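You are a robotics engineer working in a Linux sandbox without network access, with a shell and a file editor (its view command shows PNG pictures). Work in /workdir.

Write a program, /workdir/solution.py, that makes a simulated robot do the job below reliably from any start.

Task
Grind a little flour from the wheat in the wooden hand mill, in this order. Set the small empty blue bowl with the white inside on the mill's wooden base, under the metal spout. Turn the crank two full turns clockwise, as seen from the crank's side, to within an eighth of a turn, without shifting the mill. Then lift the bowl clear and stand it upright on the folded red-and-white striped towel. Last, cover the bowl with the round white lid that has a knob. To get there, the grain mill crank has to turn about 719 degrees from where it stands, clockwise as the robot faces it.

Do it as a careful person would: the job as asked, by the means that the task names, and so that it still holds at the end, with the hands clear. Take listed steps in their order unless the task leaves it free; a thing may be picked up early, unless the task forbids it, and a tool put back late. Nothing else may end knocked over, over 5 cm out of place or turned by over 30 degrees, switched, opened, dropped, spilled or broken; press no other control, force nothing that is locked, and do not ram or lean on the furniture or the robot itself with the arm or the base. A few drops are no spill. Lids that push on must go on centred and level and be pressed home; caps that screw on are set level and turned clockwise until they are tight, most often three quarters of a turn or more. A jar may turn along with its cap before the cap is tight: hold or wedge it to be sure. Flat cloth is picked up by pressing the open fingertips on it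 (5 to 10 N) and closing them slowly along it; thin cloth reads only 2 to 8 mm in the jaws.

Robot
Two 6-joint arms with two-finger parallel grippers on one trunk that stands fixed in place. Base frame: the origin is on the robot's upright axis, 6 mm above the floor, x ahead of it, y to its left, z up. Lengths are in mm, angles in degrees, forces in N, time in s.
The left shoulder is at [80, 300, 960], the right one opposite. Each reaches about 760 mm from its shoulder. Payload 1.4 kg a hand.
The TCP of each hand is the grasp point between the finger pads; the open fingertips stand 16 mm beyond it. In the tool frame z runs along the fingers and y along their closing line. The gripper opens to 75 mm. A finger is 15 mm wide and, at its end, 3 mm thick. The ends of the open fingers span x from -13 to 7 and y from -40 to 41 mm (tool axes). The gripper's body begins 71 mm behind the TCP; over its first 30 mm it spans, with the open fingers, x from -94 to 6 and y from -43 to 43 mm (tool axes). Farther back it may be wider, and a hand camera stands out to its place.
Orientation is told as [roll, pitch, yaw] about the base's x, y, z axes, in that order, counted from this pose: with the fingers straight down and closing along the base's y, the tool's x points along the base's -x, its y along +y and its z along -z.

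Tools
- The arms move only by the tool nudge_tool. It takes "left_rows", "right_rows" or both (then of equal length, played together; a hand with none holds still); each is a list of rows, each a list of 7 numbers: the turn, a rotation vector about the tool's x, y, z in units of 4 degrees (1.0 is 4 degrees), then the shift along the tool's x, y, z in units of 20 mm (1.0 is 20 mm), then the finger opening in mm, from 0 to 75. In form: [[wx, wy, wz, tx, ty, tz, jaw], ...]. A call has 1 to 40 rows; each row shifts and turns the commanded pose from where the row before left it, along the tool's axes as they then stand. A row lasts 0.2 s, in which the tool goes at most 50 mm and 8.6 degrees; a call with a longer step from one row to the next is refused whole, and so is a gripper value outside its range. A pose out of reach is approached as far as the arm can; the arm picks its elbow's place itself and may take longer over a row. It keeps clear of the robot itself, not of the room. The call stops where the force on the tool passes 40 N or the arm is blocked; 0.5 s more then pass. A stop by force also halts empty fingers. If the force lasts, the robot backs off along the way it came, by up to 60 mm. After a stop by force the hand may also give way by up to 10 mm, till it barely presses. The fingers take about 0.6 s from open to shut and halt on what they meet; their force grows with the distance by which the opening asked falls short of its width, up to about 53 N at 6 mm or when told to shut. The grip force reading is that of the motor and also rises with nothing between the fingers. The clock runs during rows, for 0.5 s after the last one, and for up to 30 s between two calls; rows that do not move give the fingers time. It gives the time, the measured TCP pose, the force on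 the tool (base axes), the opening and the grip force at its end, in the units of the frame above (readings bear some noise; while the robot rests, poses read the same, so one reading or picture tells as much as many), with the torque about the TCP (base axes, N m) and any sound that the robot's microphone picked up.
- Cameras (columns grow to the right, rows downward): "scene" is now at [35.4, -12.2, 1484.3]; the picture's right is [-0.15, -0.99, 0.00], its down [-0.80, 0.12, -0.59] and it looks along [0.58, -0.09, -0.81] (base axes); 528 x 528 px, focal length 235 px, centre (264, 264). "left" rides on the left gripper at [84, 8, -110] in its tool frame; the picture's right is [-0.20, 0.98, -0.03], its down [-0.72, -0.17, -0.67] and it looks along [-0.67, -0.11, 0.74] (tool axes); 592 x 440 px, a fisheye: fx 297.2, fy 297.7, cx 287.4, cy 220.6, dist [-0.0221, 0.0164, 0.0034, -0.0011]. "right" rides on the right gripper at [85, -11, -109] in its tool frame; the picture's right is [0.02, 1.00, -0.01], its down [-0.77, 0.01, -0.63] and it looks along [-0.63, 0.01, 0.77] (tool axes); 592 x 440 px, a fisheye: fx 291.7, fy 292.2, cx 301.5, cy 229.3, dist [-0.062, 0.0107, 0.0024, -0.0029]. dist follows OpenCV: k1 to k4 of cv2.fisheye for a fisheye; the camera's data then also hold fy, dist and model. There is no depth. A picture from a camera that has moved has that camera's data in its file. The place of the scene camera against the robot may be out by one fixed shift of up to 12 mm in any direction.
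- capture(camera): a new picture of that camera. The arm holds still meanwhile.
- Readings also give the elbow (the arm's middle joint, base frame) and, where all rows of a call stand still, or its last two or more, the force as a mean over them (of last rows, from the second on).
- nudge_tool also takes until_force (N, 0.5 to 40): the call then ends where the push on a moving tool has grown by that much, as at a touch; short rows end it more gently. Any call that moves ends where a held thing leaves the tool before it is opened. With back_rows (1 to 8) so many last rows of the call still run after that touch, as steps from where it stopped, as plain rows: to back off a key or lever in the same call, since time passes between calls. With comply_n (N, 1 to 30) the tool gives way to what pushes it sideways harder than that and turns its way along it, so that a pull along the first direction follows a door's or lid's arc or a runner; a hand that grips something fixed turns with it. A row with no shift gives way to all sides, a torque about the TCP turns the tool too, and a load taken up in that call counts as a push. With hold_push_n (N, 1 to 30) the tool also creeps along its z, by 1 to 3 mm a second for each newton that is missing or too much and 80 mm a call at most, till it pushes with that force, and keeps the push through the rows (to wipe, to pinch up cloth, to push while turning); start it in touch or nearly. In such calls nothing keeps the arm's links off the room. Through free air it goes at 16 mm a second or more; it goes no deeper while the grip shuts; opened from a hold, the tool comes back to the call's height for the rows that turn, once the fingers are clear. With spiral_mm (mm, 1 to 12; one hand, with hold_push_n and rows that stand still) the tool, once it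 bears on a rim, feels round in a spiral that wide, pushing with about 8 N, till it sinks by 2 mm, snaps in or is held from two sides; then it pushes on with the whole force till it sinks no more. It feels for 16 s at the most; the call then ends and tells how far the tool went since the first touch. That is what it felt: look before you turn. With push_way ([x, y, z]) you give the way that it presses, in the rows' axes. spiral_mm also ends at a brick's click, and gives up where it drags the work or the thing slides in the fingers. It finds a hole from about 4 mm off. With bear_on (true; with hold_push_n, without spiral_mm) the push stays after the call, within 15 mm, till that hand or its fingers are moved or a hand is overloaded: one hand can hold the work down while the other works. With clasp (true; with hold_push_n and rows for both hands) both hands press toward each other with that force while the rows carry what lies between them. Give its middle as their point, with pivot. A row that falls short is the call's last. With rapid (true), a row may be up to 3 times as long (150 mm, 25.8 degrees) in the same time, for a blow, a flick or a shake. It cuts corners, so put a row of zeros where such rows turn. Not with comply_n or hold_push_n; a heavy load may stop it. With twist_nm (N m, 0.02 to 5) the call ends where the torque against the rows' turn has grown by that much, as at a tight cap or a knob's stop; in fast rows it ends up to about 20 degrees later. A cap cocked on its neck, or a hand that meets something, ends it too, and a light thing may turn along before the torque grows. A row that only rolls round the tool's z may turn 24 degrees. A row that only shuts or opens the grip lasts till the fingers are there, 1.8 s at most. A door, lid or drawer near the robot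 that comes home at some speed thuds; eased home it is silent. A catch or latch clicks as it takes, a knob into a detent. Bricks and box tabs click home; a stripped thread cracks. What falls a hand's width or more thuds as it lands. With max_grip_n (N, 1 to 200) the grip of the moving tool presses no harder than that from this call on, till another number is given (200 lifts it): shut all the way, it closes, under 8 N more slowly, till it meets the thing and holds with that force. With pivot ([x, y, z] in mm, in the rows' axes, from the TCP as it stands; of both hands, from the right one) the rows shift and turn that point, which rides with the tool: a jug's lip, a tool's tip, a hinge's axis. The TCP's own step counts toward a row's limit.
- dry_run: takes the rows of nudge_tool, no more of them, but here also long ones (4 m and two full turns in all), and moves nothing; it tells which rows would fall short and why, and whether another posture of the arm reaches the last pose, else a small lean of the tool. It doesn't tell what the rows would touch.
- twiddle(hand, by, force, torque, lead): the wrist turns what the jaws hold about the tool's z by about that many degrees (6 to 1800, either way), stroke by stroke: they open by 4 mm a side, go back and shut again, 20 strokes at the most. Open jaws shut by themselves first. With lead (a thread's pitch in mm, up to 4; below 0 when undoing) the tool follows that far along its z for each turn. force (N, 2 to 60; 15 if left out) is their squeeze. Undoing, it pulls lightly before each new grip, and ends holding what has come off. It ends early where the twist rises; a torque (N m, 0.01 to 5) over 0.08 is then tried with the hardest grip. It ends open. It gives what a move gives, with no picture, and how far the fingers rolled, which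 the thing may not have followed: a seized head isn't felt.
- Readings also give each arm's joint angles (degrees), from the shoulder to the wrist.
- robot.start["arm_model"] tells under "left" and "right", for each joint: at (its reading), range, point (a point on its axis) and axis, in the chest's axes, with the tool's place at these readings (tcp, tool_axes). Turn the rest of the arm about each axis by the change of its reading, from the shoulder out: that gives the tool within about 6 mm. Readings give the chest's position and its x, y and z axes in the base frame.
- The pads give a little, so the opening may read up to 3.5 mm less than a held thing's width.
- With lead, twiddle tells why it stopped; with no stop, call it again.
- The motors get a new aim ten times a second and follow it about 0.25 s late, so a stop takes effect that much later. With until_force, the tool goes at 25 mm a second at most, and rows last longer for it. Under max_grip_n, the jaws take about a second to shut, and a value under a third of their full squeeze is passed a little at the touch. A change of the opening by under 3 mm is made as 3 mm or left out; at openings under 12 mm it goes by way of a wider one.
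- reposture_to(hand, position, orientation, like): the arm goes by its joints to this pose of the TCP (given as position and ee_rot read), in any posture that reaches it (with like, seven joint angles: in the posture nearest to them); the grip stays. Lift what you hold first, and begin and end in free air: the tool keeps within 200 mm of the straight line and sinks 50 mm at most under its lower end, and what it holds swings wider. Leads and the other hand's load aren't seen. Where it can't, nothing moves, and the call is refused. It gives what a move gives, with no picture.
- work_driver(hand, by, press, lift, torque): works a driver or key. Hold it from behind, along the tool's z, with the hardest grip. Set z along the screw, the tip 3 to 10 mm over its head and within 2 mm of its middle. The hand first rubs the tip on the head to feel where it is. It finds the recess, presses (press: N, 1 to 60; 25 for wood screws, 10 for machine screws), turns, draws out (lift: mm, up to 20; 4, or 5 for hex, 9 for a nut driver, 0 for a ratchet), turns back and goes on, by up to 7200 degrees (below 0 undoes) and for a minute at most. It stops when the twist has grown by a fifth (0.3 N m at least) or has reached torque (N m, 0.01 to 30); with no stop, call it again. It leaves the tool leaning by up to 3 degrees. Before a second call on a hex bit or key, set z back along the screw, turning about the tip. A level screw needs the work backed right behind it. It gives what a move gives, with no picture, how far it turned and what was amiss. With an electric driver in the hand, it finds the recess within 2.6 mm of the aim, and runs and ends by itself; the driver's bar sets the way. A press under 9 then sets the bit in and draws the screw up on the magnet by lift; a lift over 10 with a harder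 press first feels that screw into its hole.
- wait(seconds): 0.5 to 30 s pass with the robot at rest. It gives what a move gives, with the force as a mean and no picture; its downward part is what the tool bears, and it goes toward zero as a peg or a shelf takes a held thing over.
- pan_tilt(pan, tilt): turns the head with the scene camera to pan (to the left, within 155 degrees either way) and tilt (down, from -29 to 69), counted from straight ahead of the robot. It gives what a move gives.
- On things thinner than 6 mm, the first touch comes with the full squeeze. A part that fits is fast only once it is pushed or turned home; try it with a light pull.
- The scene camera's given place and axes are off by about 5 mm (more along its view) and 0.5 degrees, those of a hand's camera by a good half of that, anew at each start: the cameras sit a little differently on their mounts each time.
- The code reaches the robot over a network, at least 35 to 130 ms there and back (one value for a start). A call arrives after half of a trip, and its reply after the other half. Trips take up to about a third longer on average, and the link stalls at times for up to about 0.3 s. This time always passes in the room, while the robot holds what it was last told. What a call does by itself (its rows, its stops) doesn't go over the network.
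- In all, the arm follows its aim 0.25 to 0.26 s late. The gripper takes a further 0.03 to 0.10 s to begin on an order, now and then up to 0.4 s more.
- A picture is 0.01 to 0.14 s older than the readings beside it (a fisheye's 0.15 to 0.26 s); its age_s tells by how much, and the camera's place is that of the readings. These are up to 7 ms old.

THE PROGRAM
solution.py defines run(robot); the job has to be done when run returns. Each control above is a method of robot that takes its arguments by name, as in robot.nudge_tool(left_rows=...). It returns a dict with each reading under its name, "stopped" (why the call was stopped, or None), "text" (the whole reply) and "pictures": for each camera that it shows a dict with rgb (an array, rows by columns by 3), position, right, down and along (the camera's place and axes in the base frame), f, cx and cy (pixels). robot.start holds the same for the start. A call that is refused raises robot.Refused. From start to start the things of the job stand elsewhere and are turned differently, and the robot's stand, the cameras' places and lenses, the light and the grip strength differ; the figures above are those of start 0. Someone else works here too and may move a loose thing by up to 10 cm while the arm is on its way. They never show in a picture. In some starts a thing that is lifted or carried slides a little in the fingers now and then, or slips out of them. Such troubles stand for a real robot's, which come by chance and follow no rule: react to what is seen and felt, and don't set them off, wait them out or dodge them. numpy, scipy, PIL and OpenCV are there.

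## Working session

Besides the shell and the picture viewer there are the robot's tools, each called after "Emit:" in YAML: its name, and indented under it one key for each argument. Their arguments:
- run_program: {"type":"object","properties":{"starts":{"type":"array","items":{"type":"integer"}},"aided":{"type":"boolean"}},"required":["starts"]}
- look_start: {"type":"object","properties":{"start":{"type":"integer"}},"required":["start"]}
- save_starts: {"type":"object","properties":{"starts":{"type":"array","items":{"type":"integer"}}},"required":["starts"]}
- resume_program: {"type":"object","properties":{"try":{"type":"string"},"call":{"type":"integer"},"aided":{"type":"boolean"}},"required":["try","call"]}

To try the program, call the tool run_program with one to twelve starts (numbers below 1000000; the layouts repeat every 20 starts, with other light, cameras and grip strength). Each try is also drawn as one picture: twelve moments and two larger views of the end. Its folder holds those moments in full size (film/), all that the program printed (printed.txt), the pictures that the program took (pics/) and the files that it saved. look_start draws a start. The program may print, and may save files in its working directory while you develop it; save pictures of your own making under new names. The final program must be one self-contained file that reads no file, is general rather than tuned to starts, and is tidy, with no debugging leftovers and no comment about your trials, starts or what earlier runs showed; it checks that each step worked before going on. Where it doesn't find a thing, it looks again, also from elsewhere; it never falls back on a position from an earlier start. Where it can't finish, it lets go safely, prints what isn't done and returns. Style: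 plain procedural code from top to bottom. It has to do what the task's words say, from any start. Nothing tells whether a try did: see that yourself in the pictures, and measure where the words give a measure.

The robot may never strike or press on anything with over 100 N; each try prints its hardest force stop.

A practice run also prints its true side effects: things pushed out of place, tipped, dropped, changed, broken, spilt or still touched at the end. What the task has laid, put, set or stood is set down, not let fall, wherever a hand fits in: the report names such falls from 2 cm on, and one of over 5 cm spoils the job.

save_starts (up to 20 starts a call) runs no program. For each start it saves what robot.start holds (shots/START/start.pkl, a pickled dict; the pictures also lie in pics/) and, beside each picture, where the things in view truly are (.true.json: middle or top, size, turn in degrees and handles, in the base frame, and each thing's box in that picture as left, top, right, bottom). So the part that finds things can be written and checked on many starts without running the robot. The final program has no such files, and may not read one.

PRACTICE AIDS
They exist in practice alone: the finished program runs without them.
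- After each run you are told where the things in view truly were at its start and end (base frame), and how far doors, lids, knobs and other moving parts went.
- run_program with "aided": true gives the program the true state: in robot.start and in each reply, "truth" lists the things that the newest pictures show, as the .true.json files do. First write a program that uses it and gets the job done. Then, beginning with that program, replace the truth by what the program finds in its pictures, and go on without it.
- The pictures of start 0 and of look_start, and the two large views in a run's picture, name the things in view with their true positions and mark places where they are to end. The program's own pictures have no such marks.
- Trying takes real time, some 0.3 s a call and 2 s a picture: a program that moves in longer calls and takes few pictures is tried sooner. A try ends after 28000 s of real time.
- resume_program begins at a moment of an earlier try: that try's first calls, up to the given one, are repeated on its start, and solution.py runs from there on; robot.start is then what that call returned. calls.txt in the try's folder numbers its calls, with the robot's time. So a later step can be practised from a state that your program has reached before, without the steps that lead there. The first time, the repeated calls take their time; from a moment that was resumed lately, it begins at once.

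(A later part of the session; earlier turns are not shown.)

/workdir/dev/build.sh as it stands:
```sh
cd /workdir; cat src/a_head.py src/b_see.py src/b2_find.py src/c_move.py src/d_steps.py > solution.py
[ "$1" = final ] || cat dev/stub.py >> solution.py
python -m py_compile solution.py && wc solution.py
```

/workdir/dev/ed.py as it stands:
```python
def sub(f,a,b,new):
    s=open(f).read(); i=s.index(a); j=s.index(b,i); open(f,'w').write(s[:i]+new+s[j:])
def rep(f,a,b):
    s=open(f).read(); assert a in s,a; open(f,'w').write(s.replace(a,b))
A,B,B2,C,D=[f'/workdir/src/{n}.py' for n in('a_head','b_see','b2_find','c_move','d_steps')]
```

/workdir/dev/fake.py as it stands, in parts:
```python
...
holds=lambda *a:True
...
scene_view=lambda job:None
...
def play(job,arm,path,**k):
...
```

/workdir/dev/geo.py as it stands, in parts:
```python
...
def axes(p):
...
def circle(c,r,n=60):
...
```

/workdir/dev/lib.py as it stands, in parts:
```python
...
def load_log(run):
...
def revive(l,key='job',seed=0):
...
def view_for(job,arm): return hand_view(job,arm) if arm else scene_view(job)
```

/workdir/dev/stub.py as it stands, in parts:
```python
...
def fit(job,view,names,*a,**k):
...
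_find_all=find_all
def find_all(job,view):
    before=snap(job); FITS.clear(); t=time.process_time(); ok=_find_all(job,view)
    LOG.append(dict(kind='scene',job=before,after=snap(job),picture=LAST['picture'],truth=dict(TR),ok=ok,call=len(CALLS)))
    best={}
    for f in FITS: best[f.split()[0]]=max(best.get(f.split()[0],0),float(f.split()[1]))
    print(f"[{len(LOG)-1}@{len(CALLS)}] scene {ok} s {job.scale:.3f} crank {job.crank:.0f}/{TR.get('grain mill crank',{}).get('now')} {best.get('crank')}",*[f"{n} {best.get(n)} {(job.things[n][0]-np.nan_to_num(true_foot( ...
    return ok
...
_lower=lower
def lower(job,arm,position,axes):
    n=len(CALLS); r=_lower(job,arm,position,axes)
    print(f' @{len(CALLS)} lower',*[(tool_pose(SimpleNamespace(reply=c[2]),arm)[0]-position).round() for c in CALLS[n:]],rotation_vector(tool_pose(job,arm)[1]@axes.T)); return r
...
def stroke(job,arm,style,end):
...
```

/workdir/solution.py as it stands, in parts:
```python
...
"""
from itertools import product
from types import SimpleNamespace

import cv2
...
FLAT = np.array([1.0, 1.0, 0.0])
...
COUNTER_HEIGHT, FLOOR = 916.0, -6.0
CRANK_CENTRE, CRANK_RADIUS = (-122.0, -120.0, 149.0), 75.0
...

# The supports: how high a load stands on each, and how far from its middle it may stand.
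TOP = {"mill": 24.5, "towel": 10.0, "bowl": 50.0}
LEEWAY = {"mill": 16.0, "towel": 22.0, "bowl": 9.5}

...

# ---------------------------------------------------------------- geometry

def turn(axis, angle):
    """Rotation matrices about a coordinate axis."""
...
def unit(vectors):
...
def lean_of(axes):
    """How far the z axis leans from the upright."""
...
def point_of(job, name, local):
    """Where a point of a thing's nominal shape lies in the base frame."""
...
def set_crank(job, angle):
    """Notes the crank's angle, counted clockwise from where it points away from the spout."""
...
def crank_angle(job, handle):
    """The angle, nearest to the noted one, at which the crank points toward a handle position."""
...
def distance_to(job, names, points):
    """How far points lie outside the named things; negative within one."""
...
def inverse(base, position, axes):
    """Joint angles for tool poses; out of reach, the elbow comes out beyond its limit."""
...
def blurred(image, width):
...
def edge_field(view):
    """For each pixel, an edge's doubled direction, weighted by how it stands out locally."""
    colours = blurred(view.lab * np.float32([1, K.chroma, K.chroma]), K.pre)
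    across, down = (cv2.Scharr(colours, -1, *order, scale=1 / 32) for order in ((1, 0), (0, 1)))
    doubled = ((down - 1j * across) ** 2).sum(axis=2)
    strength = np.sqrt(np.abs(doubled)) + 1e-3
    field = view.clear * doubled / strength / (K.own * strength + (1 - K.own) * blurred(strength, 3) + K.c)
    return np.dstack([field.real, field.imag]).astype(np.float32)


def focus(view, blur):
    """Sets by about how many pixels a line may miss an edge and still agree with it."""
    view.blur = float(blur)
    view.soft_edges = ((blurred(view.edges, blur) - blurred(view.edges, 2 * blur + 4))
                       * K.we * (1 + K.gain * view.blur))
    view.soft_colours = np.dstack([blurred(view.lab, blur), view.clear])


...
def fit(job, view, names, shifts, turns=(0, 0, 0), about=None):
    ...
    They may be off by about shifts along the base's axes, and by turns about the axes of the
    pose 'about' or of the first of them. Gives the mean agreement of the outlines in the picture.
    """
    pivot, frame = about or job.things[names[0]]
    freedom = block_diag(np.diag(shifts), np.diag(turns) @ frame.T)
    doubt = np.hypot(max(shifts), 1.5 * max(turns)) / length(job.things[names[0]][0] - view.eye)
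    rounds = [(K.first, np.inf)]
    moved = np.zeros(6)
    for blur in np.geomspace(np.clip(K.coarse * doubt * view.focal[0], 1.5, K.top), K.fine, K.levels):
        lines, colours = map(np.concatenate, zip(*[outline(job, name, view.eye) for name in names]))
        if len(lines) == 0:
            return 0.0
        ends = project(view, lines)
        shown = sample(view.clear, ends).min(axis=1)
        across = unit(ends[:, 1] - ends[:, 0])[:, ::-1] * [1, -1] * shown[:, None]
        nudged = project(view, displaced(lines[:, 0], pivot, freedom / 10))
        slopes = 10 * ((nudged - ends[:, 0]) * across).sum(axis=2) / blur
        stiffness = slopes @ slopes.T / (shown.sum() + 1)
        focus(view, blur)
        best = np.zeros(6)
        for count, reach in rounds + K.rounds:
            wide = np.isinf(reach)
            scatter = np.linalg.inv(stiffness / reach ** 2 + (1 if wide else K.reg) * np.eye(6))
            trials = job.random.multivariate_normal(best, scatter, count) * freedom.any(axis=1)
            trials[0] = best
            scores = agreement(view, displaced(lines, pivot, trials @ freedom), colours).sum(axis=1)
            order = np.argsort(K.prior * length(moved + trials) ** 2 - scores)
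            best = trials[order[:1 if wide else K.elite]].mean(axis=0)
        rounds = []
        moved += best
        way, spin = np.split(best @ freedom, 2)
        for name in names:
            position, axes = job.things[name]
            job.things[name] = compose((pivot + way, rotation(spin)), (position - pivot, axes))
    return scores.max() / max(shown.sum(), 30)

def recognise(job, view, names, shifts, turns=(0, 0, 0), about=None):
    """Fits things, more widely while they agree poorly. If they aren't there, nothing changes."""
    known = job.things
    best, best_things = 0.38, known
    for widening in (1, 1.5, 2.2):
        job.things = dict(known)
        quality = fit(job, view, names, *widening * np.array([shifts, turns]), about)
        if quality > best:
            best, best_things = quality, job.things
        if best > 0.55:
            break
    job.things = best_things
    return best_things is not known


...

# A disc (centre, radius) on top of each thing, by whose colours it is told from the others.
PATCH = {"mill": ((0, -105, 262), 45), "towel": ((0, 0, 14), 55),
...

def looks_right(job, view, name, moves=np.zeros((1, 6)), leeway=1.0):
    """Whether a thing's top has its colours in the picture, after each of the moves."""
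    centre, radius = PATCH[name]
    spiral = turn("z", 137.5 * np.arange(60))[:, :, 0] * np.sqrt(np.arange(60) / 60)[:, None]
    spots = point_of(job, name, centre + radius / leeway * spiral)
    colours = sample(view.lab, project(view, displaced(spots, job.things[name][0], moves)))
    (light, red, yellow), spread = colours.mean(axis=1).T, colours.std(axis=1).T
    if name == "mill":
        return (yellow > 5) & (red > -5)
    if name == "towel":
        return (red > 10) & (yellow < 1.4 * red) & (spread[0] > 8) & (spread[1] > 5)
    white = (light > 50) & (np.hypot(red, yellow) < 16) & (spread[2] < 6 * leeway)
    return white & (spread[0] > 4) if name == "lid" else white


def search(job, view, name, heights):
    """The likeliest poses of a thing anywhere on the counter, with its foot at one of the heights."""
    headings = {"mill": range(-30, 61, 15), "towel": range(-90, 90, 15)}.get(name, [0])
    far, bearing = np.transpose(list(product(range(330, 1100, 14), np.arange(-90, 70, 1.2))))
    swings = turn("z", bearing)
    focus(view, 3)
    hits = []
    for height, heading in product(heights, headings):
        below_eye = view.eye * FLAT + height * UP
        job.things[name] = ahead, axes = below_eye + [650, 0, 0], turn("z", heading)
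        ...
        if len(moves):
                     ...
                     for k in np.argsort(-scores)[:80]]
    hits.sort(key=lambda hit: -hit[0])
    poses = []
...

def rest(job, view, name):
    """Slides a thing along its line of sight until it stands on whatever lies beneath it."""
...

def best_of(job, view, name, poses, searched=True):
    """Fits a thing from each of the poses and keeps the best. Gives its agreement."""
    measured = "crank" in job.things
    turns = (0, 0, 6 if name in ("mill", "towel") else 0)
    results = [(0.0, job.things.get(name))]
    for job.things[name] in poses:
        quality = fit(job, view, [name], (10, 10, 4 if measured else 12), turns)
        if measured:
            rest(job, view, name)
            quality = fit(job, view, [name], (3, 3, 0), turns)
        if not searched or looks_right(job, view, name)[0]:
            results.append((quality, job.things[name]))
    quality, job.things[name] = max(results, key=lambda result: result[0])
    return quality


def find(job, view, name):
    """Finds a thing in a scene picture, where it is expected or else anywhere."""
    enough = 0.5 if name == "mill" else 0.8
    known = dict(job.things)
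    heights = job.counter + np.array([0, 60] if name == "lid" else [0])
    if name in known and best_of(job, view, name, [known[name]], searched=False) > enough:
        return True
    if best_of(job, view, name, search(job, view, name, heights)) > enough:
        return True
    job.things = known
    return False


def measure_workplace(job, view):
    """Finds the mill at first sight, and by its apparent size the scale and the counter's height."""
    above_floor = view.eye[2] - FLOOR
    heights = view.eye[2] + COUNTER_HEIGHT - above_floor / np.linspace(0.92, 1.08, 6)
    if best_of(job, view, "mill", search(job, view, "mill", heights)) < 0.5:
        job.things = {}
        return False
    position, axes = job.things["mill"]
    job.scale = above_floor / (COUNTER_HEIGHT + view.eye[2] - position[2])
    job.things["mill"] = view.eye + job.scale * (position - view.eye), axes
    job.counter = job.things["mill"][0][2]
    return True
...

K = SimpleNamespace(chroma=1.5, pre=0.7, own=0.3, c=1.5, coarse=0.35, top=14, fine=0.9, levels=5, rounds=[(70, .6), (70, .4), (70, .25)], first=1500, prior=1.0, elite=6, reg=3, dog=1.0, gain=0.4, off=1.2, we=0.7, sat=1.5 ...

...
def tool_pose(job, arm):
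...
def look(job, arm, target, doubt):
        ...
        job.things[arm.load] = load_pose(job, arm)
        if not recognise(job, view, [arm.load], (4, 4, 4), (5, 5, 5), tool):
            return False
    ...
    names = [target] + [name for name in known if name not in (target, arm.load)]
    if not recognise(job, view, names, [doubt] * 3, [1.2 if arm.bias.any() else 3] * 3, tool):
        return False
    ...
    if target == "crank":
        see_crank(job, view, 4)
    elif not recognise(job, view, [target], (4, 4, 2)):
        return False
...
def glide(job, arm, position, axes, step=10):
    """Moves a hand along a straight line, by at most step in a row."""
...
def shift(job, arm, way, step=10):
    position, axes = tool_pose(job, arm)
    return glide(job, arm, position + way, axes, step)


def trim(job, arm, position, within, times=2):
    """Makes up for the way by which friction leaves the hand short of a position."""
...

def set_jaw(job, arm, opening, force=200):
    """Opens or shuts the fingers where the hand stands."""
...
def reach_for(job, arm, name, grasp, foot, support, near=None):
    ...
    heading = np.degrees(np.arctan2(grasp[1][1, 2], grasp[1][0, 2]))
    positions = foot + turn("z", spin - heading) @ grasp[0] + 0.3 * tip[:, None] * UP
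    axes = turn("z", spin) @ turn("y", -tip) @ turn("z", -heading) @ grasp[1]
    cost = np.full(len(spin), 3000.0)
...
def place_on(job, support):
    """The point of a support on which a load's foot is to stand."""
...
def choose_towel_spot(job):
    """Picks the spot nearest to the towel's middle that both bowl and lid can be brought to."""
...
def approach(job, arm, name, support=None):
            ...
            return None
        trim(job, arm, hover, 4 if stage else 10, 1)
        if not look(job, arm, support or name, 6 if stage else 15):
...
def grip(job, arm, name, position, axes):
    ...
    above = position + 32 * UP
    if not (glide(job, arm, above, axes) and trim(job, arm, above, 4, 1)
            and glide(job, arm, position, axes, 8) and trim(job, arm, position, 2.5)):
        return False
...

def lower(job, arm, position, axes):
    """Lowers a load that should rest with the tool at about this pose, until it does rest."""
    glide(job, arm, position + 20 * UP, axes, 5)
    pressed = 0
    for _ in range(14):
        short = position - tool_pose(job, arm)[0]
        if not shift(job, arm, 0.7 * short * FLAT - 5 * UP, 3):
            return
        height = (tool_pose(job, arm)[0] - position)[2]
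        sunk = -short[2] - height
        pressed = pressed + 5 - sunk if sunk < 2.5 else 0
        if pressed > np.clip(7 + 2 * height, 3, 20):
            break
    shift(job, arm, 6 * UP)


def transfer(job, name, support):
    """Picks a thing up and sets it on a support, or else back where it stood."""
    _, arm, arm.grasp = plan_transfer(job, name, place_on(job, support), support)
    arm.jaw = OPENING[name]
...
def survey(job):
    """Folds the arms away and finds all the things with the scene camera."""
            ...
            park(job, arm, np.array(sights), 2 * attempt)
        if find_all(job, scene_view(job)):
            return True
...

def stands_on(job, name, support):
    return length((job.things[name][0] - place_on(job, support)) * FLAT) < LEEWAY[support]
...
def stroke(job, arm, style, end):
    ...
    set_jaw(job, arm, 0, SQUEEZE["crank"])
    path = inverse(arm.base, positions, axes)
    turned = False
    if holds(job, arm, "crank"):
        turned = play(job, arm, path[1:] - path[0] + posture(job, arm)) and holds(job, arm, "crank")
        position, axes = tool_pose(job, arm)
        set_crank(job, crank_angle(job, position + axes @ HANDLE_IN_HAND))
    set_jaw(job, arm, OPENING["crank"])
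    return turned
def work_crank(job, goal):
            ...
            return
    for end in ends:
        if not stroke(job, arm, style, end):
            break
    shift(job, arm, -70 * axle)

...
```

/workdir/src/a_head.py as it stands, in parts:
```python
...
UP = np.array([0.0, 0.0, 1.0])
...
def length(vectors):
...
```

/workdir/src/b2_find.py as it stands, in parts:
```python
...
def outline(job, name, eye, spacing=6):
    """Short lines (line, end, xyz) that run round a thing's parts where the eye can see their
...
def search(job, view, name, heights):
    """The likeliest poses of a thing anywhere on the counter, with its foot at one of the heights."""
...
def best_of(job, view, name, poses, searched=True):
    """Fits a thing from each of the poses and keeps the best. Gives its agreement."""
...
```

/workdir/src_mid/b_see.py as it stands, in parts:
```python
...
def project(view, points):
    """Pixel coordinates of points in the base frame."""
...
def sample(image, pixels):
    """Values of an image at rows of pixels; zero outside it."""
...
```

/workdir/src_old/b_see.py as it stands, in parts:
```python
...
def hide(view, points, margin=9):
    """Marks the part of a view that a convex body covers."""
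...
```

```bash
cd /workdir && python dev/lag.py 010_start26:110-120 010_start33:128-134 | cut -c1-170; grep -h ' grip ' runs/010*/trace.txt | awk '{printf "%s %s %s %s %s %s| ", $3,$4,$5,$6,$7,$8}'; grep -h 'lower' runs/010_start33/trace.txt | cut -c1-100
```

```text
010_start26
110 wait 272.3 
111 capture None []
112 left 4 ask [ 42. -18. -52.] err [-1.5  0.2  0.3] [-0.2  0.5  0.1] sum [-1.  0.  0.] F [5.0, 0.8, 2.8] 42.4
113 wait 276.7 [array([-0.1,  0. , -0.4]), array([-0.1,  0. ,  0. ])]
114 capture None []
115 left 3 ask [ 16.  -5. -16.] err [ 1.  -0.3  2.3] [-0.4 -0.4 -0.1] sum [-0. -0.  3.] F [-13.4, 3.7, -3.0] 42.4
116 left 5 ask [ -1.   0. -34.] err [ -1.5   0.3 -14. ] [ 0.1  1.6 -0. ] sum [ -2.   0. -11.] F [-3.9, 1.1, -1.0] 42.4
117 left 2 ask [ 2. -0. 14.] err [ 2.5 -0.4 13.5] [-0.3 -1.7  0. ] sum [ 1. -0.  2.] F [6.3, -1.1, 0.2] 42.4
118 left 2 ask [ -3.   0. -13.] err [ -2.5   0.1 -13.7] [ 0.4  1.8 -0. ] sum [ -2.  -0. -12.] F [15.0, -2.4, 1.5] 42.4
119 left 3 ask [0. 0. 0.] err [-0.1  0.  -0.5] [0. 0. 0.] sum [ -2.  -0. -12.] F [8.0, -1.1, 1.6] 42.4
120 left 7 ask [-28.   8.  62.] err [ 3.4 -1.7  5. ] [-0.2 -1.1  0.1] sum [ 1. -2. -7.] F [7.6, -1.7, 0.8] 42.4
010_start33
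128 wait 309.7 
129 capture None []
130 right 8 ask [ 35.   6. -13.] err [2.7 3.2 4.3] [ 0.  -0.9 -0. ] sum [3. 3. 4.] F [-2.2, -0.7, -0.9] 4.1
131 right 2 ask [-2. -2. -5.] err [ -1.4  -0.2 -19.8] [-0.8  2.  -0. ] sum [  1.   3. -15.] F [-1.7, 0.4, -1.8] 4.1
132 right 2 ask [ 0. -1. -5.] err [1.2 0.5 4.5] [ 0.2 -0.7 -0.1] sum [  3.   4. -11.] F [2.2, 1.6, -1.2] 4.1
133 right 2 ask [-1. -1. -5.] err [1.2 0.3 4.3] [ 0.2 -0.6  0. ] sum [ 4.  4. -7.] F [8.7, 3.3, -0.9] 4.1
134 right 1 ask [-0. -0.  6.] err [-1.3 -0.5 -3.1] [-0.1  0.3  0. ] sum [  2.   3. -10.] F [-2.4, -0.2, -3.2] 4.1
True 7.3 [ 1.9 -0.9 1.| True 4.3 [-0.6 -2.4 7.4] [| True 27.7 [ 4.4 -0.5 1.3]| True 5.5 [ 3.8 -0.4 1.4]| True 5.9 [ 2.4 -0.5 -0.6]| True 8.6 [ 2. -1.7 -0.9]| True 28.5 [3.7 2.4 1.5] [| True 7.1 [-0.2 -1. -1.4] [-0.3| True 6.7 [-0.5 -2.7 -3.6] [-0.5| True 28.4 [ 1.9 0.9 -1.| True 7.0 [ 1.5 0.1 -0.4]| True 6.2 [-1.4 0.3 1.7] [0.2| True 32.4 [-0.3 0.1 -3.9] [| True 8.8 [ 1.1 -1.7 -1.| False 42.4 [ -2.4 0.1 -13.7]| True 6.0 [-0.7 -2.4 1.7] [-0.3| True 28.6 [ 1.9 -0. 0.5]| True 7.8 [ 1.5 -1. -0.9]| True 9.0 [ 1.9 -3. -1.8]| True 28.3 [-2.4 -2.5 -1.5] [-0.| True 28.6 [-1.3 -1. 2.5] [-0.3| True 7.6 [ 0.3 -0.5 -2.5]| True 8.3 [ 0.2 -0.8 -2.7]| True 29.9 [1.1 0.5 0.2] [| True 7.7 [ 1.2 -1.4 -2.8]| True 4.4 [ 1.1 -2.2 4.| True 32.0 [-0.8 1.2 1.7] [0.| True 31.6 [ 0.9 1. -2.5]| True 8.1 [ 2.3 -0.4 0.7]| True 8.1 [ 0.9 -3.7 0.6]| True 28.5 [5.3 2.6 3.3] [| True 5.3 [ 1.4 -1.1 -1.6]| True 4.9 [-2. -2.8 1. ]| True 31.9 [-0.3 0.1 0.3] [| True 7.6 [ 2.4 -0.2 1.1]| True 9.0 [-0.2 -3.5 0. ]| True 28.4 [5.2 2.4 1.9] [| True 4.8 [ 3. -0.8 -2.9]| True 9.3 [-1. 0.2 -1.8] [0.2| True 31.8 [ 0.5 0. -1.6]| True 31.8 [1.5 0.2 0.7] [|  @33 lower [ 2.  5. 14.] [ 0.  2. 10.] [-1. -1.  4.] [ 1. -1.  2.] [ 3. -1.  1.] [ 4. -1.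  1.] [ 4. 
 @134 lower [ 3.  3. 24.] [-1.  1. -1.] [ 1.  1. -1.] [ 2.  1. -2.] [0. 0. 1.] [-0.5  0.1 -0.1]
 @169 lower [ 0. -1.  7.] [-0. -2.  1.] [ 1. -0. -1.] [ 1.  0. -0.] [ 0. -0. -0.] [-0.3  0.2 -0.4]
```

```bash
cd /workdir && cat > dev/bowlq.py <<'E'
exec(open('dev/lib.py').read())
for run_ in sys.argv[1:]:
    L,C=load_log(run_); out=[]
    for l in [l for l in L if l.get('target')=='crank'][:6]:
        job,arm=revive(l,'after'); v=view_for(job,arm); p=job.things['bowl'][0]; ln,_=outline(job,'bowl',v.eye)
        n=sample(v.clear,project(v,ln)).min(axis=1).sum() if len(ln) else 0
        q=fit(job,v,['bowl'],(4,4,2)); out.append(f"{q:.2f} n{n:.0f} d{length(job.things['bowl'][0]-p):.0f}")
    print(run_,' | '.join(out))
E
python dev/bowlq.py $(ls runs | grep ^010_)
```

```text
010_start22 0.26 n17 d1 | 0.24 n17 d1 | 0.52 n22 d2 | 0.18 n5 d1 | 0.56 n58 d1 | 0.75 n98 d1
010_start23 0.15 n14 d1 | 0.14 n13 d2 | 0.42 n22 d2 | 0.26 n11 d0 | 0.75 n66 d3 | 0.96 n98 d2
010_start24 0.30 n18 d2 | 0.20 n13 d2 | 0.36 n18 d1 | 0.15 n6 d1 | 0.64 n53 d3 | 0.79 n90 d2
010_start25 -0.01 n0 d0 | 0.06 n20 d0 | 0.63 n32 d1 | 0.07 n3 d2 | 0.70 n103 d1 | 0.90 n104 d1
010_start26 0.24 n20 d1 | 0.32 n21 d2 | 0.49 n23 d3 | 0.23 n8 d1 | 0.56 n96 d1 | 0.94 n100 d2
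010_start27 0.28 n14 d1 | 0.25 n13 d1 | 0.28 n18 d2 | 0.25 n5 d4 | 0.69 n57 d1 | 0.80 n97 d0
010_start28 -0.00 n0 d0 | 0.12 n11 d1 | 0.21 n18 d2 | 0.16 n5 d1 | 0.78 n56 d2 | 0.83 n97 d2
010_start29 -0.00 n0 d0 | -0.00 n0 d0 | 0.00 n0 d0 | 0.05 n2 d2 | 0.59 n35 d2 | 0.84 n45 d1
010_start30 -0.01 n0 d1 | -0.00 n0 d1 | -0.01 n2 d1 | 0.19 n12 d2 | 0.73 n47 d4 | 0.99 n74 d2
010_start31 0.00 n0 d0 | 0.00 n0 d0 | -0.00 n0 d0 | 0.20 n11 d1 | 0.69 n49 d3 | 0.87 n54 d3
010_start33 0.08 n17 d2 | 0.09 n10 d1 | 0.19 n20 d2 | 0.21 n11 d2 | 0.67 n95 d3 | 0.92 n98 d2
010_start34 0.37 n25 d3 | 0.29 n24 d2 | 0.77 n39 d2 | 0.01 n0 d0 | 0.67 n75 d2 | 0.89 n106 d1
```

```bash
cd /workdir && cat > dev/hide.py <<'E'
exec(open('dev/lib.py').read())
for run_ in sys.argv[1:]:
    L,C=load_log(run_); out=[]; l=[l for l in L if l['kind']=='scene'][1]; rgb=l['picture']['rgb']
    for name in('bowl','lid','towel'):
        l['picture']['rgb']=rgb
        job,arm=revive(l,'after'); v=view_for(job,arm); p=job.things[name][0]; u=project(v,p+20*UP)
        im=rgb.copy(); cv2.circle(im,tuple(u.astype(int).tolist()),int((110 if name=='towel' else 80)*v.focal[0]/((p-v.eye)@v.axes[:,2])),(40,40,40),-1); l['picture']['rgb']=im
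        v=view_for(job,arm); known=dict(job.things)
        q=best_of(job,v,name,search(job,v,name,job.counter+np.array([0,60] if name=='lid' else [0])))
        near=min(known,key=lambda n:length(known[n][0]-job.things[name][0]))
        out.append(f"{name} {q:.2f} {near} {length(known[near][0]-job.things[name][0]):.0f}")
    print(run_,' | '.join(out))
E
time python dev/hide.py $(ls runs | grep ^010_)
```

```text
010_start22 bowl 0.96 lid 30 | lid 0.51 crank 577 | towel 0.00 mill 59
010_start23 bowl 0.91 lid 29 | lid 0.51 bowl 51 | towel 0.74 towel 353
010_start24 bowl 0.63 lid 31 | lid 0.98 towel 213 | towel 0.00 bowl 88
010_start25 bowl 0.89 lid 43 | lid 0.48 bowl 53 | towel 0.63 towel 478
010_start26 bowl 0.91 lid 31 | lid 0.68 bowl 50 | towel 0.00 mill 85
010_start27 bowl 0.87 lid 29 | lid 1.06 towel 210 | towel 0.00 towel 35
010_start28 bowl 0.83 lid 33 | lid 0.65 bowl 49 | towel 0.00 bowl 98
010_start29 bowl 0.58 lid 28 | lid 0.45 bowl 54 | towel 0.00 towel 179
010_start30 bowl 1.12 lid 36 | lid 0.75 bowl 48 | towel 0.00 mill 188
010_start31 bowl 0.80 lid 52 | lid 0.53 crank 260 | towel 0.00 lid 236
010_start33 bowl 0.74 lid 28 | lid 0.72 bowl 52 | towel 0.48 lid 263
010_start34 bowl 0.69 lid 38 | lid 0.45 bowl 57 | towel 0.00 towel 110
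real	1m21.675s
user	1m20.752s
sys	0m2.460s
```

```bash
cd /workdir && cp -r src src_010 && cat > /tmp/e.py <<'E'
exec(open('dev/ed.py').read())
import re
# inline the tuning constants
rep(B,'''    colours = blurred(view.lab * np.float32([1, K.chroma, K.chroma]), K.pre)''','''    colours = blurred(view.lab * np.float32([1, 1.5, 1.5]), 0.7)''')
rep(B,'''    field = view.clear * doubled / strength / (K.own * strength + (1 - K.own) * blurred(strength, 3) + K.c)
''','''    local = 0.3 * strength + 0.7 * blurred(strength, 3) + 1.5
    field = view.clear * doubled / strength / local
''')
rep(B,'* K.we * (1 + K.gain * view.blur))','* (0.7 + 0.28 * view.blur))')
s=open(B2).read(); s=s[:s.index('K = SimpleNamespace')]
for a,b in {'K.off':'1.2','K.sat':'1.5','K.first':'1500','K.coarse':'0.35','K.top':'14','K.fine':'0.9','K.levels':'5','K.reg':'3','K.prior * ':'','K.elite':'6','K.rounds':'[(70, 0.6), (70, 0.4), (70, 0.25)]'}.items(): s=s.replace(a,b)
open(B2,'w').write(s)

sub(B2,'def recognise','# ------','''def recognise(job, view, names, least, shifts, turns=(0, 0, 0), about=None):
    """Fits things, more widely while they agree poorly. Below the least agreement, they stay."""
    known = job.things
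    best, best_things = least, known
    for widening in (1, 1.5, 2.2):
        job.things = dict(known)
        quality = fit(job, view, names, *widening * np.array([shifts, turns]), about)
        if quality > best:
            best, best_things = quality, job.things
        if best > 0.6:
            break
    job.things = best_things
    return best_things is not known


''')
sub(B2,'# A disc (centre','def looks_right','')
rep(A,'''# The supports:''','''# A disc (centre, radius) on top of each thing, by whose colours it is told from the others,
# and the agreement that its outline reaches when it is plainly seen by the scene camera.
PATCH = {"mill": ((0, -105, 262), 45), "towel": ((0, 0, 14), 55),
         "bowl": ((0, 0, 49), 45), "lid": ((0, 0, 13), 55)}
PLAINLY_SEEN = {"mill": 0.6, "towel": 0.85, "bowl": 0.9, "lid": 1.1}

# The supports:''')
s=open(B2).read(); s=s[:s.index('def best_of')]+'''def best_of(job, view, name, poses, searched=True):
    """Fits a thing from each of the poses. Gives the best (agreement, pose)."""
    measured = "crank" in job.things
    others = job.things.keys() - {name}
    turns = (0, 0, 6 if name in ("mill", "towel") else 0)
    results = [(0.0, None)]
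    for pose in poses:
        job.things[name] = pose
        quality = fit(job, view, [name], (10, 10, 4 if measured else 12), turns)
        if measured:
            rest(job, view, name)
            quality = fit(job, view, [name], (3, 3, 0), turns)
        free = distance_to(job, others & {"lid"}, point_of(job, name, 8 * UP)) > 5
        if not searched or free and looks_right(job, view, name)[0]:
            results.append((quality, job.things[name]))
    return max(results, key=itemgetter(0))


def find(job, view, name, strictness):
    """Finds a thing in a scene picture, rather where it is expected than anywhere else."""
    enough = strictness * PLAINLY_SEEN[name]
    known = dict(job.things)
    quality, pose = best_of(job, view, name, [known[name]] if name in known else [], False)
    if quality < enough:
        heights = job.counter + np.array([0, 60] if name == "lid" else [0])
        anywhere = best_of(job, view, name, search(job, view, name, heights))
        quality, pose = max((1.25 * quality, pose), anywhere, key=itemgetter(0))
    job.things = known
    if quality >= enough:
        job.things[name] = pose
    return quality >= enough


def measure_workplace(job, view, strictness):
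    """Finds the mill anew, and by its apparent size the scale and the counter's height."""
    above_floor = view.eye[2] - FLOOR
    heights = view.eye[2] + COUNTER_HEIGHT - above_floor / np.linspace(0.92, 1.08, 6)
    quality, pose = best_of(job, view, "mill", search(job, view, "mill", heights))
    job.things = {}
    if quality < strictness * PLAINLY_SEEN["mill"]:
        return False
    job.scale = above_floor / (COUNTER_HEIGHT + view.eye[2] - pose[0][2])
    job.things["mill"] = view.eye + job.scale * (pose[0] - view.eye), pose[1]
    job.counter = job.things["mill"][0][2]
    return True


def see_crank(job, view, least, doubt):
    """Measures the crank's angle, which may be off by about doubt. False if it isn't seen."""
    set_crank(job, job.crank)
    seen = recognise(job, view, ["crank"], least, (1, 1, 1), (doubt, 0, 0))
    set_crank(job, crank_angle(job, point_of(job, "crank", [0, -CRANK_RADIUS, 0])))
    return seen


def find_all(job, view, strictness):
    """Finds the things in a scene picture. A bowl that the lid hides keeps its noted place."""
    if not (job.things or measure_workplace(job, view, strictness)):
        return False
    if not (find(job, view, "mill", strictness)
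            and (see_crank(job, view, 0.6, 8) or see_crank(job, view, 0.5 * strictness, 60))
            and find(job, view, "lid", strictness)):
        return False
    if "bowl" in job.things:
        above = job.things["lid"][0] - job.things["bowl"][0]
        if length(above * FLAT) < 45 and above[2] > 30:
            return True
    return find(job, view, "bowl", strictness) and find(job, view, "towel", strictness)


'''
open(B2,'w').write(s)
rep(B2,'hits.sort(key=lambda hit: -hit[0])','hits.sort(key=itemgetter(0), reverse=True)')
rep(A,'from itertools import product\n','from itertools import product\nfrom operator import itemgetter\n')
for f in (C,D):
    s=open(f).read(); s=re.sub(r'key=lambda (\w+): \1\[0\]','key=itemgetter(0)',s); open(f,'w').write(s)

rep(C,'recognise(job, view, [arm.load], (4, 4, 4)','recognise(job, view, [arm.load], 0.3, (4, 4, 4)')
rep(C,'''    if not recognise(job, view, names, [doubt] * 3, [1.2 if arm.bias.any() else 3] * 3, tool):''','''    skew = 1.2 if arm.bias.any() else 3
    if not recognise(job, view, names, 0.3, [doubt] * 3, [skew] * 3, tool):''')
rep(C,'see_crank(job, view, 4)','see_crank(job, view, 0.25, 5)')
rep(C,'recognise(job, view, [target], (4, 4, 2))','recognise(job, view, [target], 0.28 if arm.load else 0.42, (4, 4, 2))')
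sub(C,'def trim','def set_jaw','''def trim(job, arm, position, within):
    """Makes up for the way by which friction leaves the hand short of a position."""
    for _ in range(3):
        short = position - tool_pose(job, arm)[0]
        way = unit(short) * min(0.7 * length(short), 12)
        if length(short) > within and not shift(job, arm, way, 4):
            return False
    return length(position - tool_pose(job, arm)[0]) < within + 10


''')
rep(D,'trim(job, arm, hover, 4 if stage else 10, 1)','trim(job, arm, hover, 5 if stage else 10)')
rep(D,'trim(job, arm, above, 4, 1)','trim(job, arm, above, 5)')
rep(D,'glide(job, arm, position, axes, 8)','glide(job, arm, position, axes, 5)')
rep(D,'''    positions = foot + turn("z", spin - heading) @ grasp[0] + 0.3 * tip[:, None] * UP
''','''    allowance = tip[:, None] * (turn("z", spin) @ [-0.4, 0, 0.3])
    positions = foot + turn("z", spin - heading) @ grasp[0] + allowance
''')
sub(D,'def lower','def transfer','''def lower(job, arm, position, axes):
    """Lowers a load that should rest with the tool at about this pose, until it does rest:
    the hand then sinks no more, or the wrist gives way."""
    glide(job, arm, position + 20 * UP, axes, 5)
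    pressed, free_lean = 0, lean_of(tool_pose(job, arm)[1])
    for _ in range(14):
        before = tool_pose(job, arm)[0]
        if not shift(job, arm, 0.7 * (position - before) * FLAT - 5 * UP, 3):
            return
        after, after_axes = tool_pose(job, arm)
        height, sunk = (after - position)[2], (before - after)[2]
        pressed = pressed + 5 - sunk if sunk < 2.5 else 0
        bent = pressed > 0 and height < 6 and free_lean - lean_of(after_axes) > 1.6
        if bent or pressed > np.clip(7 + 2 * height, 3, 20):
            break
    shift(job, arm, 6 * UP)


''')
rep(D,'find_all(job, scene_view(job))','find_all(job, scene_view(job), 1 - 0.1 * attempt)')
sub(D,'def stands_on','# ------','''def stands_on(job, name, support, extra=0):
    off = length((job.things[name][0] - place_on(job, support)) * FLAT)
    return off < LEEWAY[support] + extra


def put(job, name, support):
    """Sets a thing on a support until the scene camera shows it standing there."""
    for extra in (4, 0, 2, 4, 4):
        if stands_on(job, name, support, extra):
            return True
        if support == "towel":
            choose_towel_spot(job)
        transfer(job, name, support)
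        if not survey(job):
            return False
    return stands_on(job, name, support, 4)


''')
rep(A,'"bowl": 9.5}','"bowl": 7.5}')
sub(D,'    path = inverse(arm.base, positions, axes)\n    turned','        position, axes = tool_pose(job, arm)\n        set_crank','''    turned = False
    if holds(job, arm, "crank"):
        start, start_axes = tool_pose(job, arm)
        path = inverse(arm.base, positions - positions[0] + start, axes @ axes[0].T @ start_axes)
        turned = play(job, arm, path[1:]) and holds(job, arm, "crank")
''')
rep(D,'''    for end in ends:
        if not stroke(job, arm, style, end):
            break
''','''    find(job, scene_view(job), "bowl", 1)
    if not stands_on(job, "bowl", "mill", 10):
        return
    for end in ends:
        if not stroke(job, arm, style, end):
            break
''')
rep('/workdir/dev/stub.py','def find_all(job,view):','def find_all(job,view,k=1):')
rep('/workdir/dev/stub.py','_find_all(job,view)\n','_find_all(job,view,k)\n')
E
python /tmp/e.py && sh dev/build.sh && grep -n 'K\.' solution.py; ls dev shots | head -80; cat dev/fake.py
```

```text
 1117  6670 54073 solution.py
dev:
absent.py
bowlq.py
build.sh
bundle.py
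circ.py
crops.py
ed.py
err.pkl
f1.py
f2.py
f3.py
f4.py
fake.py
geo.py
hide.py
kin.py
lag.py
lib.py
low.py
m0.png
m1.png
m1.py
m2.png
m3.png
m4.png
manh.py
mont.py
off.py
offplan.py
ortho.py
ov.py
over3.py
plan0.py
quals.py
replay.py
s1.py
s2.py
sfm.py
shape.py
show.py
show2.py
stub.py
survey.py
t.jpg
t.png
t2.png
tile.py
top.py
truth.py

shots:
0
1
10
11
12
13
14
15
16
17
18
19
2
3
4
5
6
7
8
9
exec(open('dev/lib.py').read())
import geo
class Robot:
    Refused=KeyError
    def __init__(s,i):
        s.start=pickle.load(open(f'shots/{i}/start.pkl','rb')); s.r=dict(s.start); s.n=0; s.t=0; s.floor=-1e9
    def nudge_tool(s,**k):
        h='left' if 'left_rows' in k else 'right'; a=SimpleNamespace(name=h); p,A=read_pose(SimpleNamespace(reply=s.r),a)
        for row in np.array(k[h+'_rows']):
            assert length(row[:3])*4<8.6 and length(row[3:6])*20<50,row
            p=p+A@row[3:6]*20; A=A@rotation(row[:3]*4); p[2]=max(p[2],s.floor)
            s.slack=min(s.slack,slack(inverse(ARM_BASE[h],p,A))[0])
        s.r=dict(s.r); s.r[h+'_position']=p; s.r[h+'_ee_rot']=Rotation.from_matrix(A@FINGERS_DOWN).as_euler('xyz',degrees=True); s.n+=1; s.t+=.6+.2*len(k[h+'_rows'])
        return s.r
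holds=lambda *a:True
def look(job,arm,target,d): job.robot.t+=2; return True
scene_view=lambda job:None
def find_all(job,view):
    if not job.things:
        T=geo.truth(I); z=job.counter=T['prep bowl']['foot_top_z'][0]; job.scale=(z+6)/916
        if 'grain mill' in T: job.things['mill']=true_pose(T,'mill',job.scale,z)
        else:
            c=T['grain mill crank']; F=turn('z',np.degrees(np.arctan2(c['axis'][1],c['axis'][0]))); job.things['mill']=(c['pivot']-F@[-66,-120,149]*job.scale,F)
        for n in ('bowl','lid','towel'): job.things[n]=true_pose(T,n,job.scale,z)
        set_crank(job,0)
    return True
_l=lower
def lower(job,arm,p,a):
    job.robot.floor=p[2]; _l(job,arm,p,a); job.robot.floor=-1e9
    print(f'{arm.name[0]} c{P[0]:.0f} tilt {180-lean_of(arm.grasp[1]):.0f} tip {lean_of(a@arm.grasp[1].T):.0f} gap {clearance(job,arm,inverse(arm.base,p,a),OPENING[arm.load],arm.load)[0]:.0f} elb {inverse(arm.base,p,a)[0,2]:.0f} spot {length(np.array(job.spots["towel"])):.0f}|',end=' '); job.high=0; job.gap=99
_p=plan_transfer; P=[0]
def plan_transfer(*a):
    r=_p(*a); P[0]=r[0]; return r
_c=plan_crank
def plan_crank(job):
    r=_c(job); print(f'crank {r[1].name[0]} c{r[0]:.0f} {r[2]} |',end=' '); return r
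_pl=play
def play(job,arm,path,**k):
    if arm.load and arm.jaw==0 and len(path)>3:
        p,A,_=forward(arm.base,path); job.high=max(getattr(job,'high',0),(p-A@arm.grasp[1].T@arm.grasp[0])[:,2].max()-job.counter); job.gap=min(getattr(job,'gap',99),clearance(job,arm,path,0,arm.load).min())
    return _pl(job,arm,path,**k)
for I in map(int,sys.argv[1:]):
    R=Robot(I); R.slack=99; t=time.time(); print(I,end=' ')
    try: run(R); print('    calls',R.n,'t',round(R.t),'slack',round(R.slack),'cpu',round(time.time()-t),flush=True)
    except KeyError as e: print('missing',e)
```

```bash
cd /workdir && cat > /tmp/e.py <<'E'
exec(open('dev/ed.py').read())
rep(D,'''            choose_towel_spot(job)
        transfer''','''            choose_towel_spot(job)
        if support == "bowl" and not put(job, "bowl", "towel"):
            return False
        transfer''')
rep('dev/fake.py','def find_all(job,view):','find=lambda *a:True\ndef find_all(job,view,k):')
rep('dev/hide.py',"q=best_of(job,v,name,search(job,v,name,job.counter+np.array([0,60] if name=='lid' else [0])))","q,P=best_of(job,v,name,search(job,v,name,job.counter+np.array([0,60] if name=='lid' else [0]))); job.things[name]=P or known[name]")
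E
python /tmp/e.py; sh dev/build.sh; (python dev/hide.py $(ls runs | grep ^010_); python dev/replay.py 010_start24:scene 010_start34:25,26,31 010_start29:11,12 010_start27:29,32,33| cut -c1-200) > /tmp/a.txt & python dev/fake.py 7 9 12 15 16 17 18 19; wait; cat /tmp/a.txt
```

```text
 1119  6681 54162 solution.py
7 r c0 tilt 47 tip 0 gap 14 elb 61 spot 0| crank r c3 (60, 0) | r c1 tilt 59 tip 0 gap 16 elb 42 spot 14| l c15 tilt 55 tip 12 gap 22 elb 48 spot 14| The flour is ground, and the bowl stands covered on the towel.
    calls 97 t 251 slack -1 cpu 16
9 r c0 tilt 47 tip 0 gap 19 elb 113 spot 0| crank r c5 (65, -15) | r c0 tilt 47 tip 0 gap 16 elb 100 spot 0| r c0 tilt 46 tip 0 gap 16 elb 91 spot 0| The flour is ground, and the bowl stands covered on the towel.
    calls 97 t 260 slack -1 cpu 8
12 r c1 tilt 56 tip 0 gap 13 elb 51 spot 0| crank l c4 (75, 0) | l c4 tilt 65 tip 0 gap 12 elb 69 spot 14| l c6 tilt 55 tip 6 gap 22 elb 48 spot 14| The flour is ground, and the bowl stands covered on the towel.
    calls 99 t 264 slack -1 cpu 12
15 r c0 tilt 47 tip 0 gap 25 elb 72 spot 0| crank r c3 (60, -15) | r c0 tilt 50 tip 0 gap 22 elb 55 spot 14| r c3 tilt 55 tip 3 gap 23 elb 53 spot 14| The flour is ground, and the bowl stands covered on the towel.
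    calls 98 t 247 slack -1 cpu 10
16 r c0 tilt 47 tip 0 gap 16 elb 94 spot 0| crank r c3 (60, 0) | r c0 tilt 50 tip 0 gap 16 elb 42 spot 0| r c3 tilt 52 tip 3 gap 18 elb 46 spot 0| The flour is ground, and the bowl stands covered on the towel.
    calls 97 t 249 slack -2 cpu 6
17 l c1 tilt 53 tip 0 gap 20 elb 45 spot 0| crank l c3 (65, -15) | l c1 tilt 53 tip 0 gap 16 elb 47 spot 0| l c3 tilt 55 tip 3 gap 18 elb 47 spot 0| The flour is ground, and the bowl stands covered on the towel.
    calls 97 t 257 slack -1 cpu 7
18 l c0 tilt 47 tip 0 gap 25 elb 77 spot 0| crank r c6 (70, 30) | l c0 tilt 47 tip 0 gap 22 elb 59 spot 0| l c1 tilt 55 tip 0 gap 21 elb 61 spot 0| The flour is ground, and the bowl stands covered on the towel.
    calls 97 t 238 slack -2 cpu 6
19 r c1 tilt 59 tip 0 gap 24 elb 51 spot 0| crank r c2 (60, 0) | r c7 tilt 65 tip 3 gap 8 elb 39 spot 27| l c12 tilt 55 tip 12 gap 27 elb 54 spot 27| The flour is ground, and the bowl stands covered on the towel.
    calls 98 t 244 slack -1 cpu 14
010_start22 bowl 0.68 towel 469 | lid 0.51 crank 577 | towel 0.00 towel 0
010_start23 bowl 0.80 towel 178 | lid 0.51 bowl 51 | towel 0.74 towel 353
010_start24 bowl 0.55 bowl 525 | lid 0.98 towel 213 | towel 0.00 towel 0
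010_start25 bowl 0.00 bowl 0 | lid 0.48 bowl 53 | towel 0.63 towel 478
010_start26 bowl 0.00 bowl 0 | lid 0.68 bowl 50 | towel 0.00 towel 0
010_start27 bowl 0.79 towel 171 | lid 1.06 towel 210 | towel 0.00 towel 0
010_start28 bowl 0.66 towel 192 | lid 0.65 bowl 49 | towel 0.00 towel 0
010_start29 bowl 0.27 crank 392 | lid 0.45 bowl 54 | towel 0.00 towel 0
010_start30 bowl 0.50 mill 157 | lid 0.75 bowl 48 | towel 0.00 towel 0
010_start31 bowl 0.57 towel 200 | lid 0.53 crank 260 | towel 0.00 towel 0
010_start33 bowl 0.70 towel 197 | lid 0.72 bowl 52 | towel 0.48 lid 263
010_start34 bowl 0.00 bowl 0 | lid 0.45 bowl 57 | towel 0.00 towel 0
010_start24
[0@0] scene True s 0.937 crank -1/0.7 0.83 bowl 0.99 [-5. -8.  2.] lid 1.47 [-4. -7.  2.] towel 1.17 [ -3. -13.   2.] mill 0.96 [-0. -5. -1.] 37 24.4s
[5@0] scene True s 0.937 crank -1/0.8 0.83 bowl 0.83 [-4. -6.  1.] lid 1.47 [-4. -7.  2.] towel 1.24 [-5. -9.  2.] mill 0.95 [-3. -5.  2.] 19 5.6s
[16@0] scene True s 0.937 crank 713/715.2 0.8 bowl 0.77 [-4. -6.  1.] lid 1.47 [-4. -7.  2.] towel 1.24 [-6. -8.  2.] mill 0.94 [-3. -5.  2.] 19 5.5s
[17@0] scene True s 0.937 crank 713/715.2 0.79 bowl 0.82 [-3. -7.  1.] lid 1.46 [-3. -8.  2.] towel 1.29 [-3. -9.  2.] mill 0.93 [-1. -5.  2.] 19 5.6s
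[23@0] scene True s 0.937 crank 714/715.3 0.8 bowl 0.98 [-3. -7.  3.] lid 1.45 [-3. -8.  2.] towel 1.16 [ -5. -11.   2.] mill 0.97 [-2. -6.  2.] 9 2.9s
[28@0] scene True s 0.937 crank 714/715.3 0.81 bowl None [-4. -7.  2.] lid 1.34 [-2. -6.  2.] towel None [ -5. -11.   2.] mill 0.98 [-2. -6.  2.] 5 2.0s
010_start34
 [25@0] look left bowl True lid 0.81, all 0.89, bowl 0.39, bowl 0.39, bowl 0.38 d [ 3.2 -2.1  0.8] r [ 0.3  0.4 -0.8] | rel err [ 1.1 -1.3  0.5] lean 3/3 2.4s
[26@0] scene True s 1.044 crank 707/707.6 0.88 bowl 1.15 [19.  2.  3.] lid 1.41 [17.  1.  4.] towel 1.14 [14.  1.  5.] mill 0.9 [15.  1.  5.] 9 3.1s
[31@0] scene True s 1.044 crank 707/707.6 0.87 bowl None [16.  1.  5.] lid 1.34 [17.  0.  4.] towel None [14.  1.  5.] mill 0.9 [15.  1.  5.] 5 2.1s
010_start29
 [11@0] look right crank True all 0.75, crank 0.37, crank 0.37, crank 0.38 d [-2.7  2.7  2.6] r [ 0.8  0.6 -0.4] crank 270>260/260.8 2.2s
 [12@0] look right crank True all 0.42, all 0.41, all 0.37, crank 0.48, crank 0.50, crank 0.50 d [ 3.1 -1.3  0.5] r [ 0.2  0.3 -0.1] crank 359>346/346.3 4.8s
010_start27
[29@0] scene True s 0.936 crank 730/729.0 0.93 bowl None [ 4. -8.  2.] lid 1.32 [  7. -10.   2.] towel None [ 4. -8. -0.] mill 1.01 [  6. -11.  -0.] 5 1.9s
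 [32@0] look right bowl True lid 0.60, all 0.84, bowl 0.89 d [-2.6  2.5 -0.6] r [-0.4 -0.4 -1.5] | rel err [-1.1 -3.6  0.4] lean 3/4 1.7s
 [33@0] look right bowl True lid 0.47, lid 0.22, lid 0.20, all 0.73, bowl 0.80 d [-0.1  2.7  0.3] r [ 0.1 -0.   0.4] | rel err [5.  1.1 3.5] lean 1/2 2.5s
```

Emit:
run_program:
  starts: [35,36,37,38,32,39,49,47,50,40]
  aided: true

```text
start 35: the simulator could not run this start; take another

start 36: the simulator could not run this start; take another

start 37: the simulator could not run this start; take another

start 38: the simulator could not run this start; take another

start 32: the simulator could not run this start; take another

start 39: the simulator could not run this start; take another

start 49: the simulator could not run this start; take another

start 47: the simulator could not run this start; take another

start 50: the simulator could not run this start; take another

start 40: the simulator could not run this start; take another
```

```bash
cd /workdir && df -h . /tmp | cat && free -m && ls -t runs | head -5 && du -sh runs
```

```text
Filesystem      Size  Used Avail Use% Mounted on
/dev/vda        252G  2.4G   79G   3% /
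/dev/vda        252G  2.4G   79G   3% /
               total        used        free      shared  buff/cache   available
Mem:            3984         353        3625          13         230        3631
Swap:              0           0           0
011_start49
011_start35
011_start47
011_start37
011_start38
947M	runs
```

Emit:
run_program:
  starts: [58,52]
  aided: true

```text
start 58: the program ran to its end; ended at 469 s after 246 calls; force stops 0; side effects: none; picture: runs/012_start58/film.png
truly, at the start (base frame, mm): prep bowl middle [419.0, 227.0, 1007.0], turned 75.0 degrees; grain mill's tray top [537.0, 115.0, 1007.0], turned -180.0 degrees; grain mill crank middle [429.0, -69.0, 1140.0], turned to 0.6 degrees (shut 0.0, open 360.0); folded tea towel middle [622.0, 297.0, 988.0]; cereal dispenser lid middle [457.0, 520.0, 1004.0], turned -145.0 degrees; wooden spoon middle [515.0, 377.0, 780.0], turned -1.0 degrees; whisk middle [513.0, 444.0, 802.0], turned -2.0 degrees; baking tool drawer middle [520.0, 445.0, 797.0], slid to 51.3 (shut 0.0, open 434.0); pastry brush middle [483.0, 511.0, 782.0], turned -2.0 degrees; grain mill middle [538.0, 50.0, 1121.0], turned -180.0 degrees; rolling pin drawer middle [553.0, -306.0, 795.0], slid to 0.0 (shut 0.0, open 434.0); spatula middle [497.0, 574.0, 781.0], turned -1.0 degrees; juice glass middle [690.0, 485.0, 1032.0], turned 125.0 degrees
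truly, at the end (base frame, mm): prep bowl middle [635.0, 285.0, 1018.0], turned 81.0 degrees; grain mill's tray top [537.0, 115.0, 1007.0], turned -180.0 degrees; grain mill crank middle [429.0, -69.0, 1143.0], turned to 717.6 degrees (shut 0.0, open 360.0); folded tea towel middle [623.0, 297.0, 988.0]; cereal dispenser lid middle [633.0, 285.0, 1069.0], turned -170.0 degrees; whisk middle [513.0, 444.0, 802.0], turned -2.0 degrees; wooden spoon middle [515.0, 377.0, 780.0], turned -1.0 degrees; rolling pin drawer middle [553.0, -306.0, 795.0], slid to 0.0 (shut 0.0, open 434.0); baking tool drawer middle [520.0, 445.0, 797.0], slid to 51.3 (shut 0.0, open 434.0); pastry brush middle [483.0, 511.0, 782.0], turned -2.0 degrees
truly, parts that move: grain mill crank turns from 0 (shut) to 360 (open) degrees: 0.6 at the start, 0.6 to 717.6 on the way, 717.6 at the end; baking tool drawer slides from 0 (shut) to 434 (open) mm: 51.3 at the start, 51.3 to 51.3 on the way, 51.3 at the end; rolling pin drawer slides from 0 (shut) to 434 (open) mm: 0 at the start, 0 to 0 on the way, 0 at the end
The flour is ground, and the bowl stands covered on the towel. 246 calls 110 s cpu

start 52: the program ran to its end; ended at 470 s after 223 calls; force stops 0; side effects: none; picture: runs/012_start52/film.png
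truly, at the start (base frame, mm): prep bowl middle [520.0, 65.0, 962.0], turned 97.0 degrees; grain mill's tray top [652.0, -65.0, 961.0], turned 156.0 degrees; grain mill crank middle [486.0, -182.0, 1089.0], turned to 0.6 degrees (shut 0.0, open 360.0); folded tea towel middle [702.0, 131.0, 944.0]; cereal dispenser lid middle [568.0, 310.0, 958.0], turned -93.0 degrees; rolling pin middle [479.0, -222.0, 764.0], turned -95.0 degrees; rolling pin drawer middle [587.0, -387.0, 759.0], slid to 70.5 (shut 0.0, open 415.0); baking tool drawer middle [715.0, 323.0, 760.0], slid to 0.0 (shut 0.0, open 415.0); grain mill middle [627.0, -121.0, 1071.0], turned 156.0 degrees; cutting board middle [633.0, -174.0, 747.0], turned -95.0 degrees; juice glass middle [791.0, 326.0, 983.0], turned 99.0 degrees
truly, at the end (base frame, mm): prep bowl middle [699.0, 121.0, 972.0], turned 69.0 degrees; grain mill's tray top [653.0, -65.0, 961.0], turned 156.0 degrees; grain mill crank middle [486.0, -181.0, 1099.0], turned to 709.2 degrees (shut 0.0, open 360.0); folded tea towel middle [703.0, 131.0, 943.0]; cereal dispenser lid middle [698.0, 120.0, 1021.0], turned -113.0 degrees; rolling pin middle [479.0, -222.0, 764.0], turned -95.0 degrees; grain mill middle [627.0, -121.0, 1071.0], turned 156.0 degrees
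truly, parts that move: grain mill crank turns from 0 (shut) to 360 (open) degrees: 0.6 at the start, 0.6 to 709.2 on the way, 709.2 at the end; rolling pin drawer slides from 0 (shut) to 415 (open) mm: 70.5 at the start, 70.5 to 70.5 on the way, 70.5 at the end; baking tool drawer slides from 0 (shut) to 415 (open) mm: 0 at the start, 0 to 0 on the way, 0 at the end
The flour is ground, and the bowl stands covered on the towel. 223 calls 105 s cpu
```

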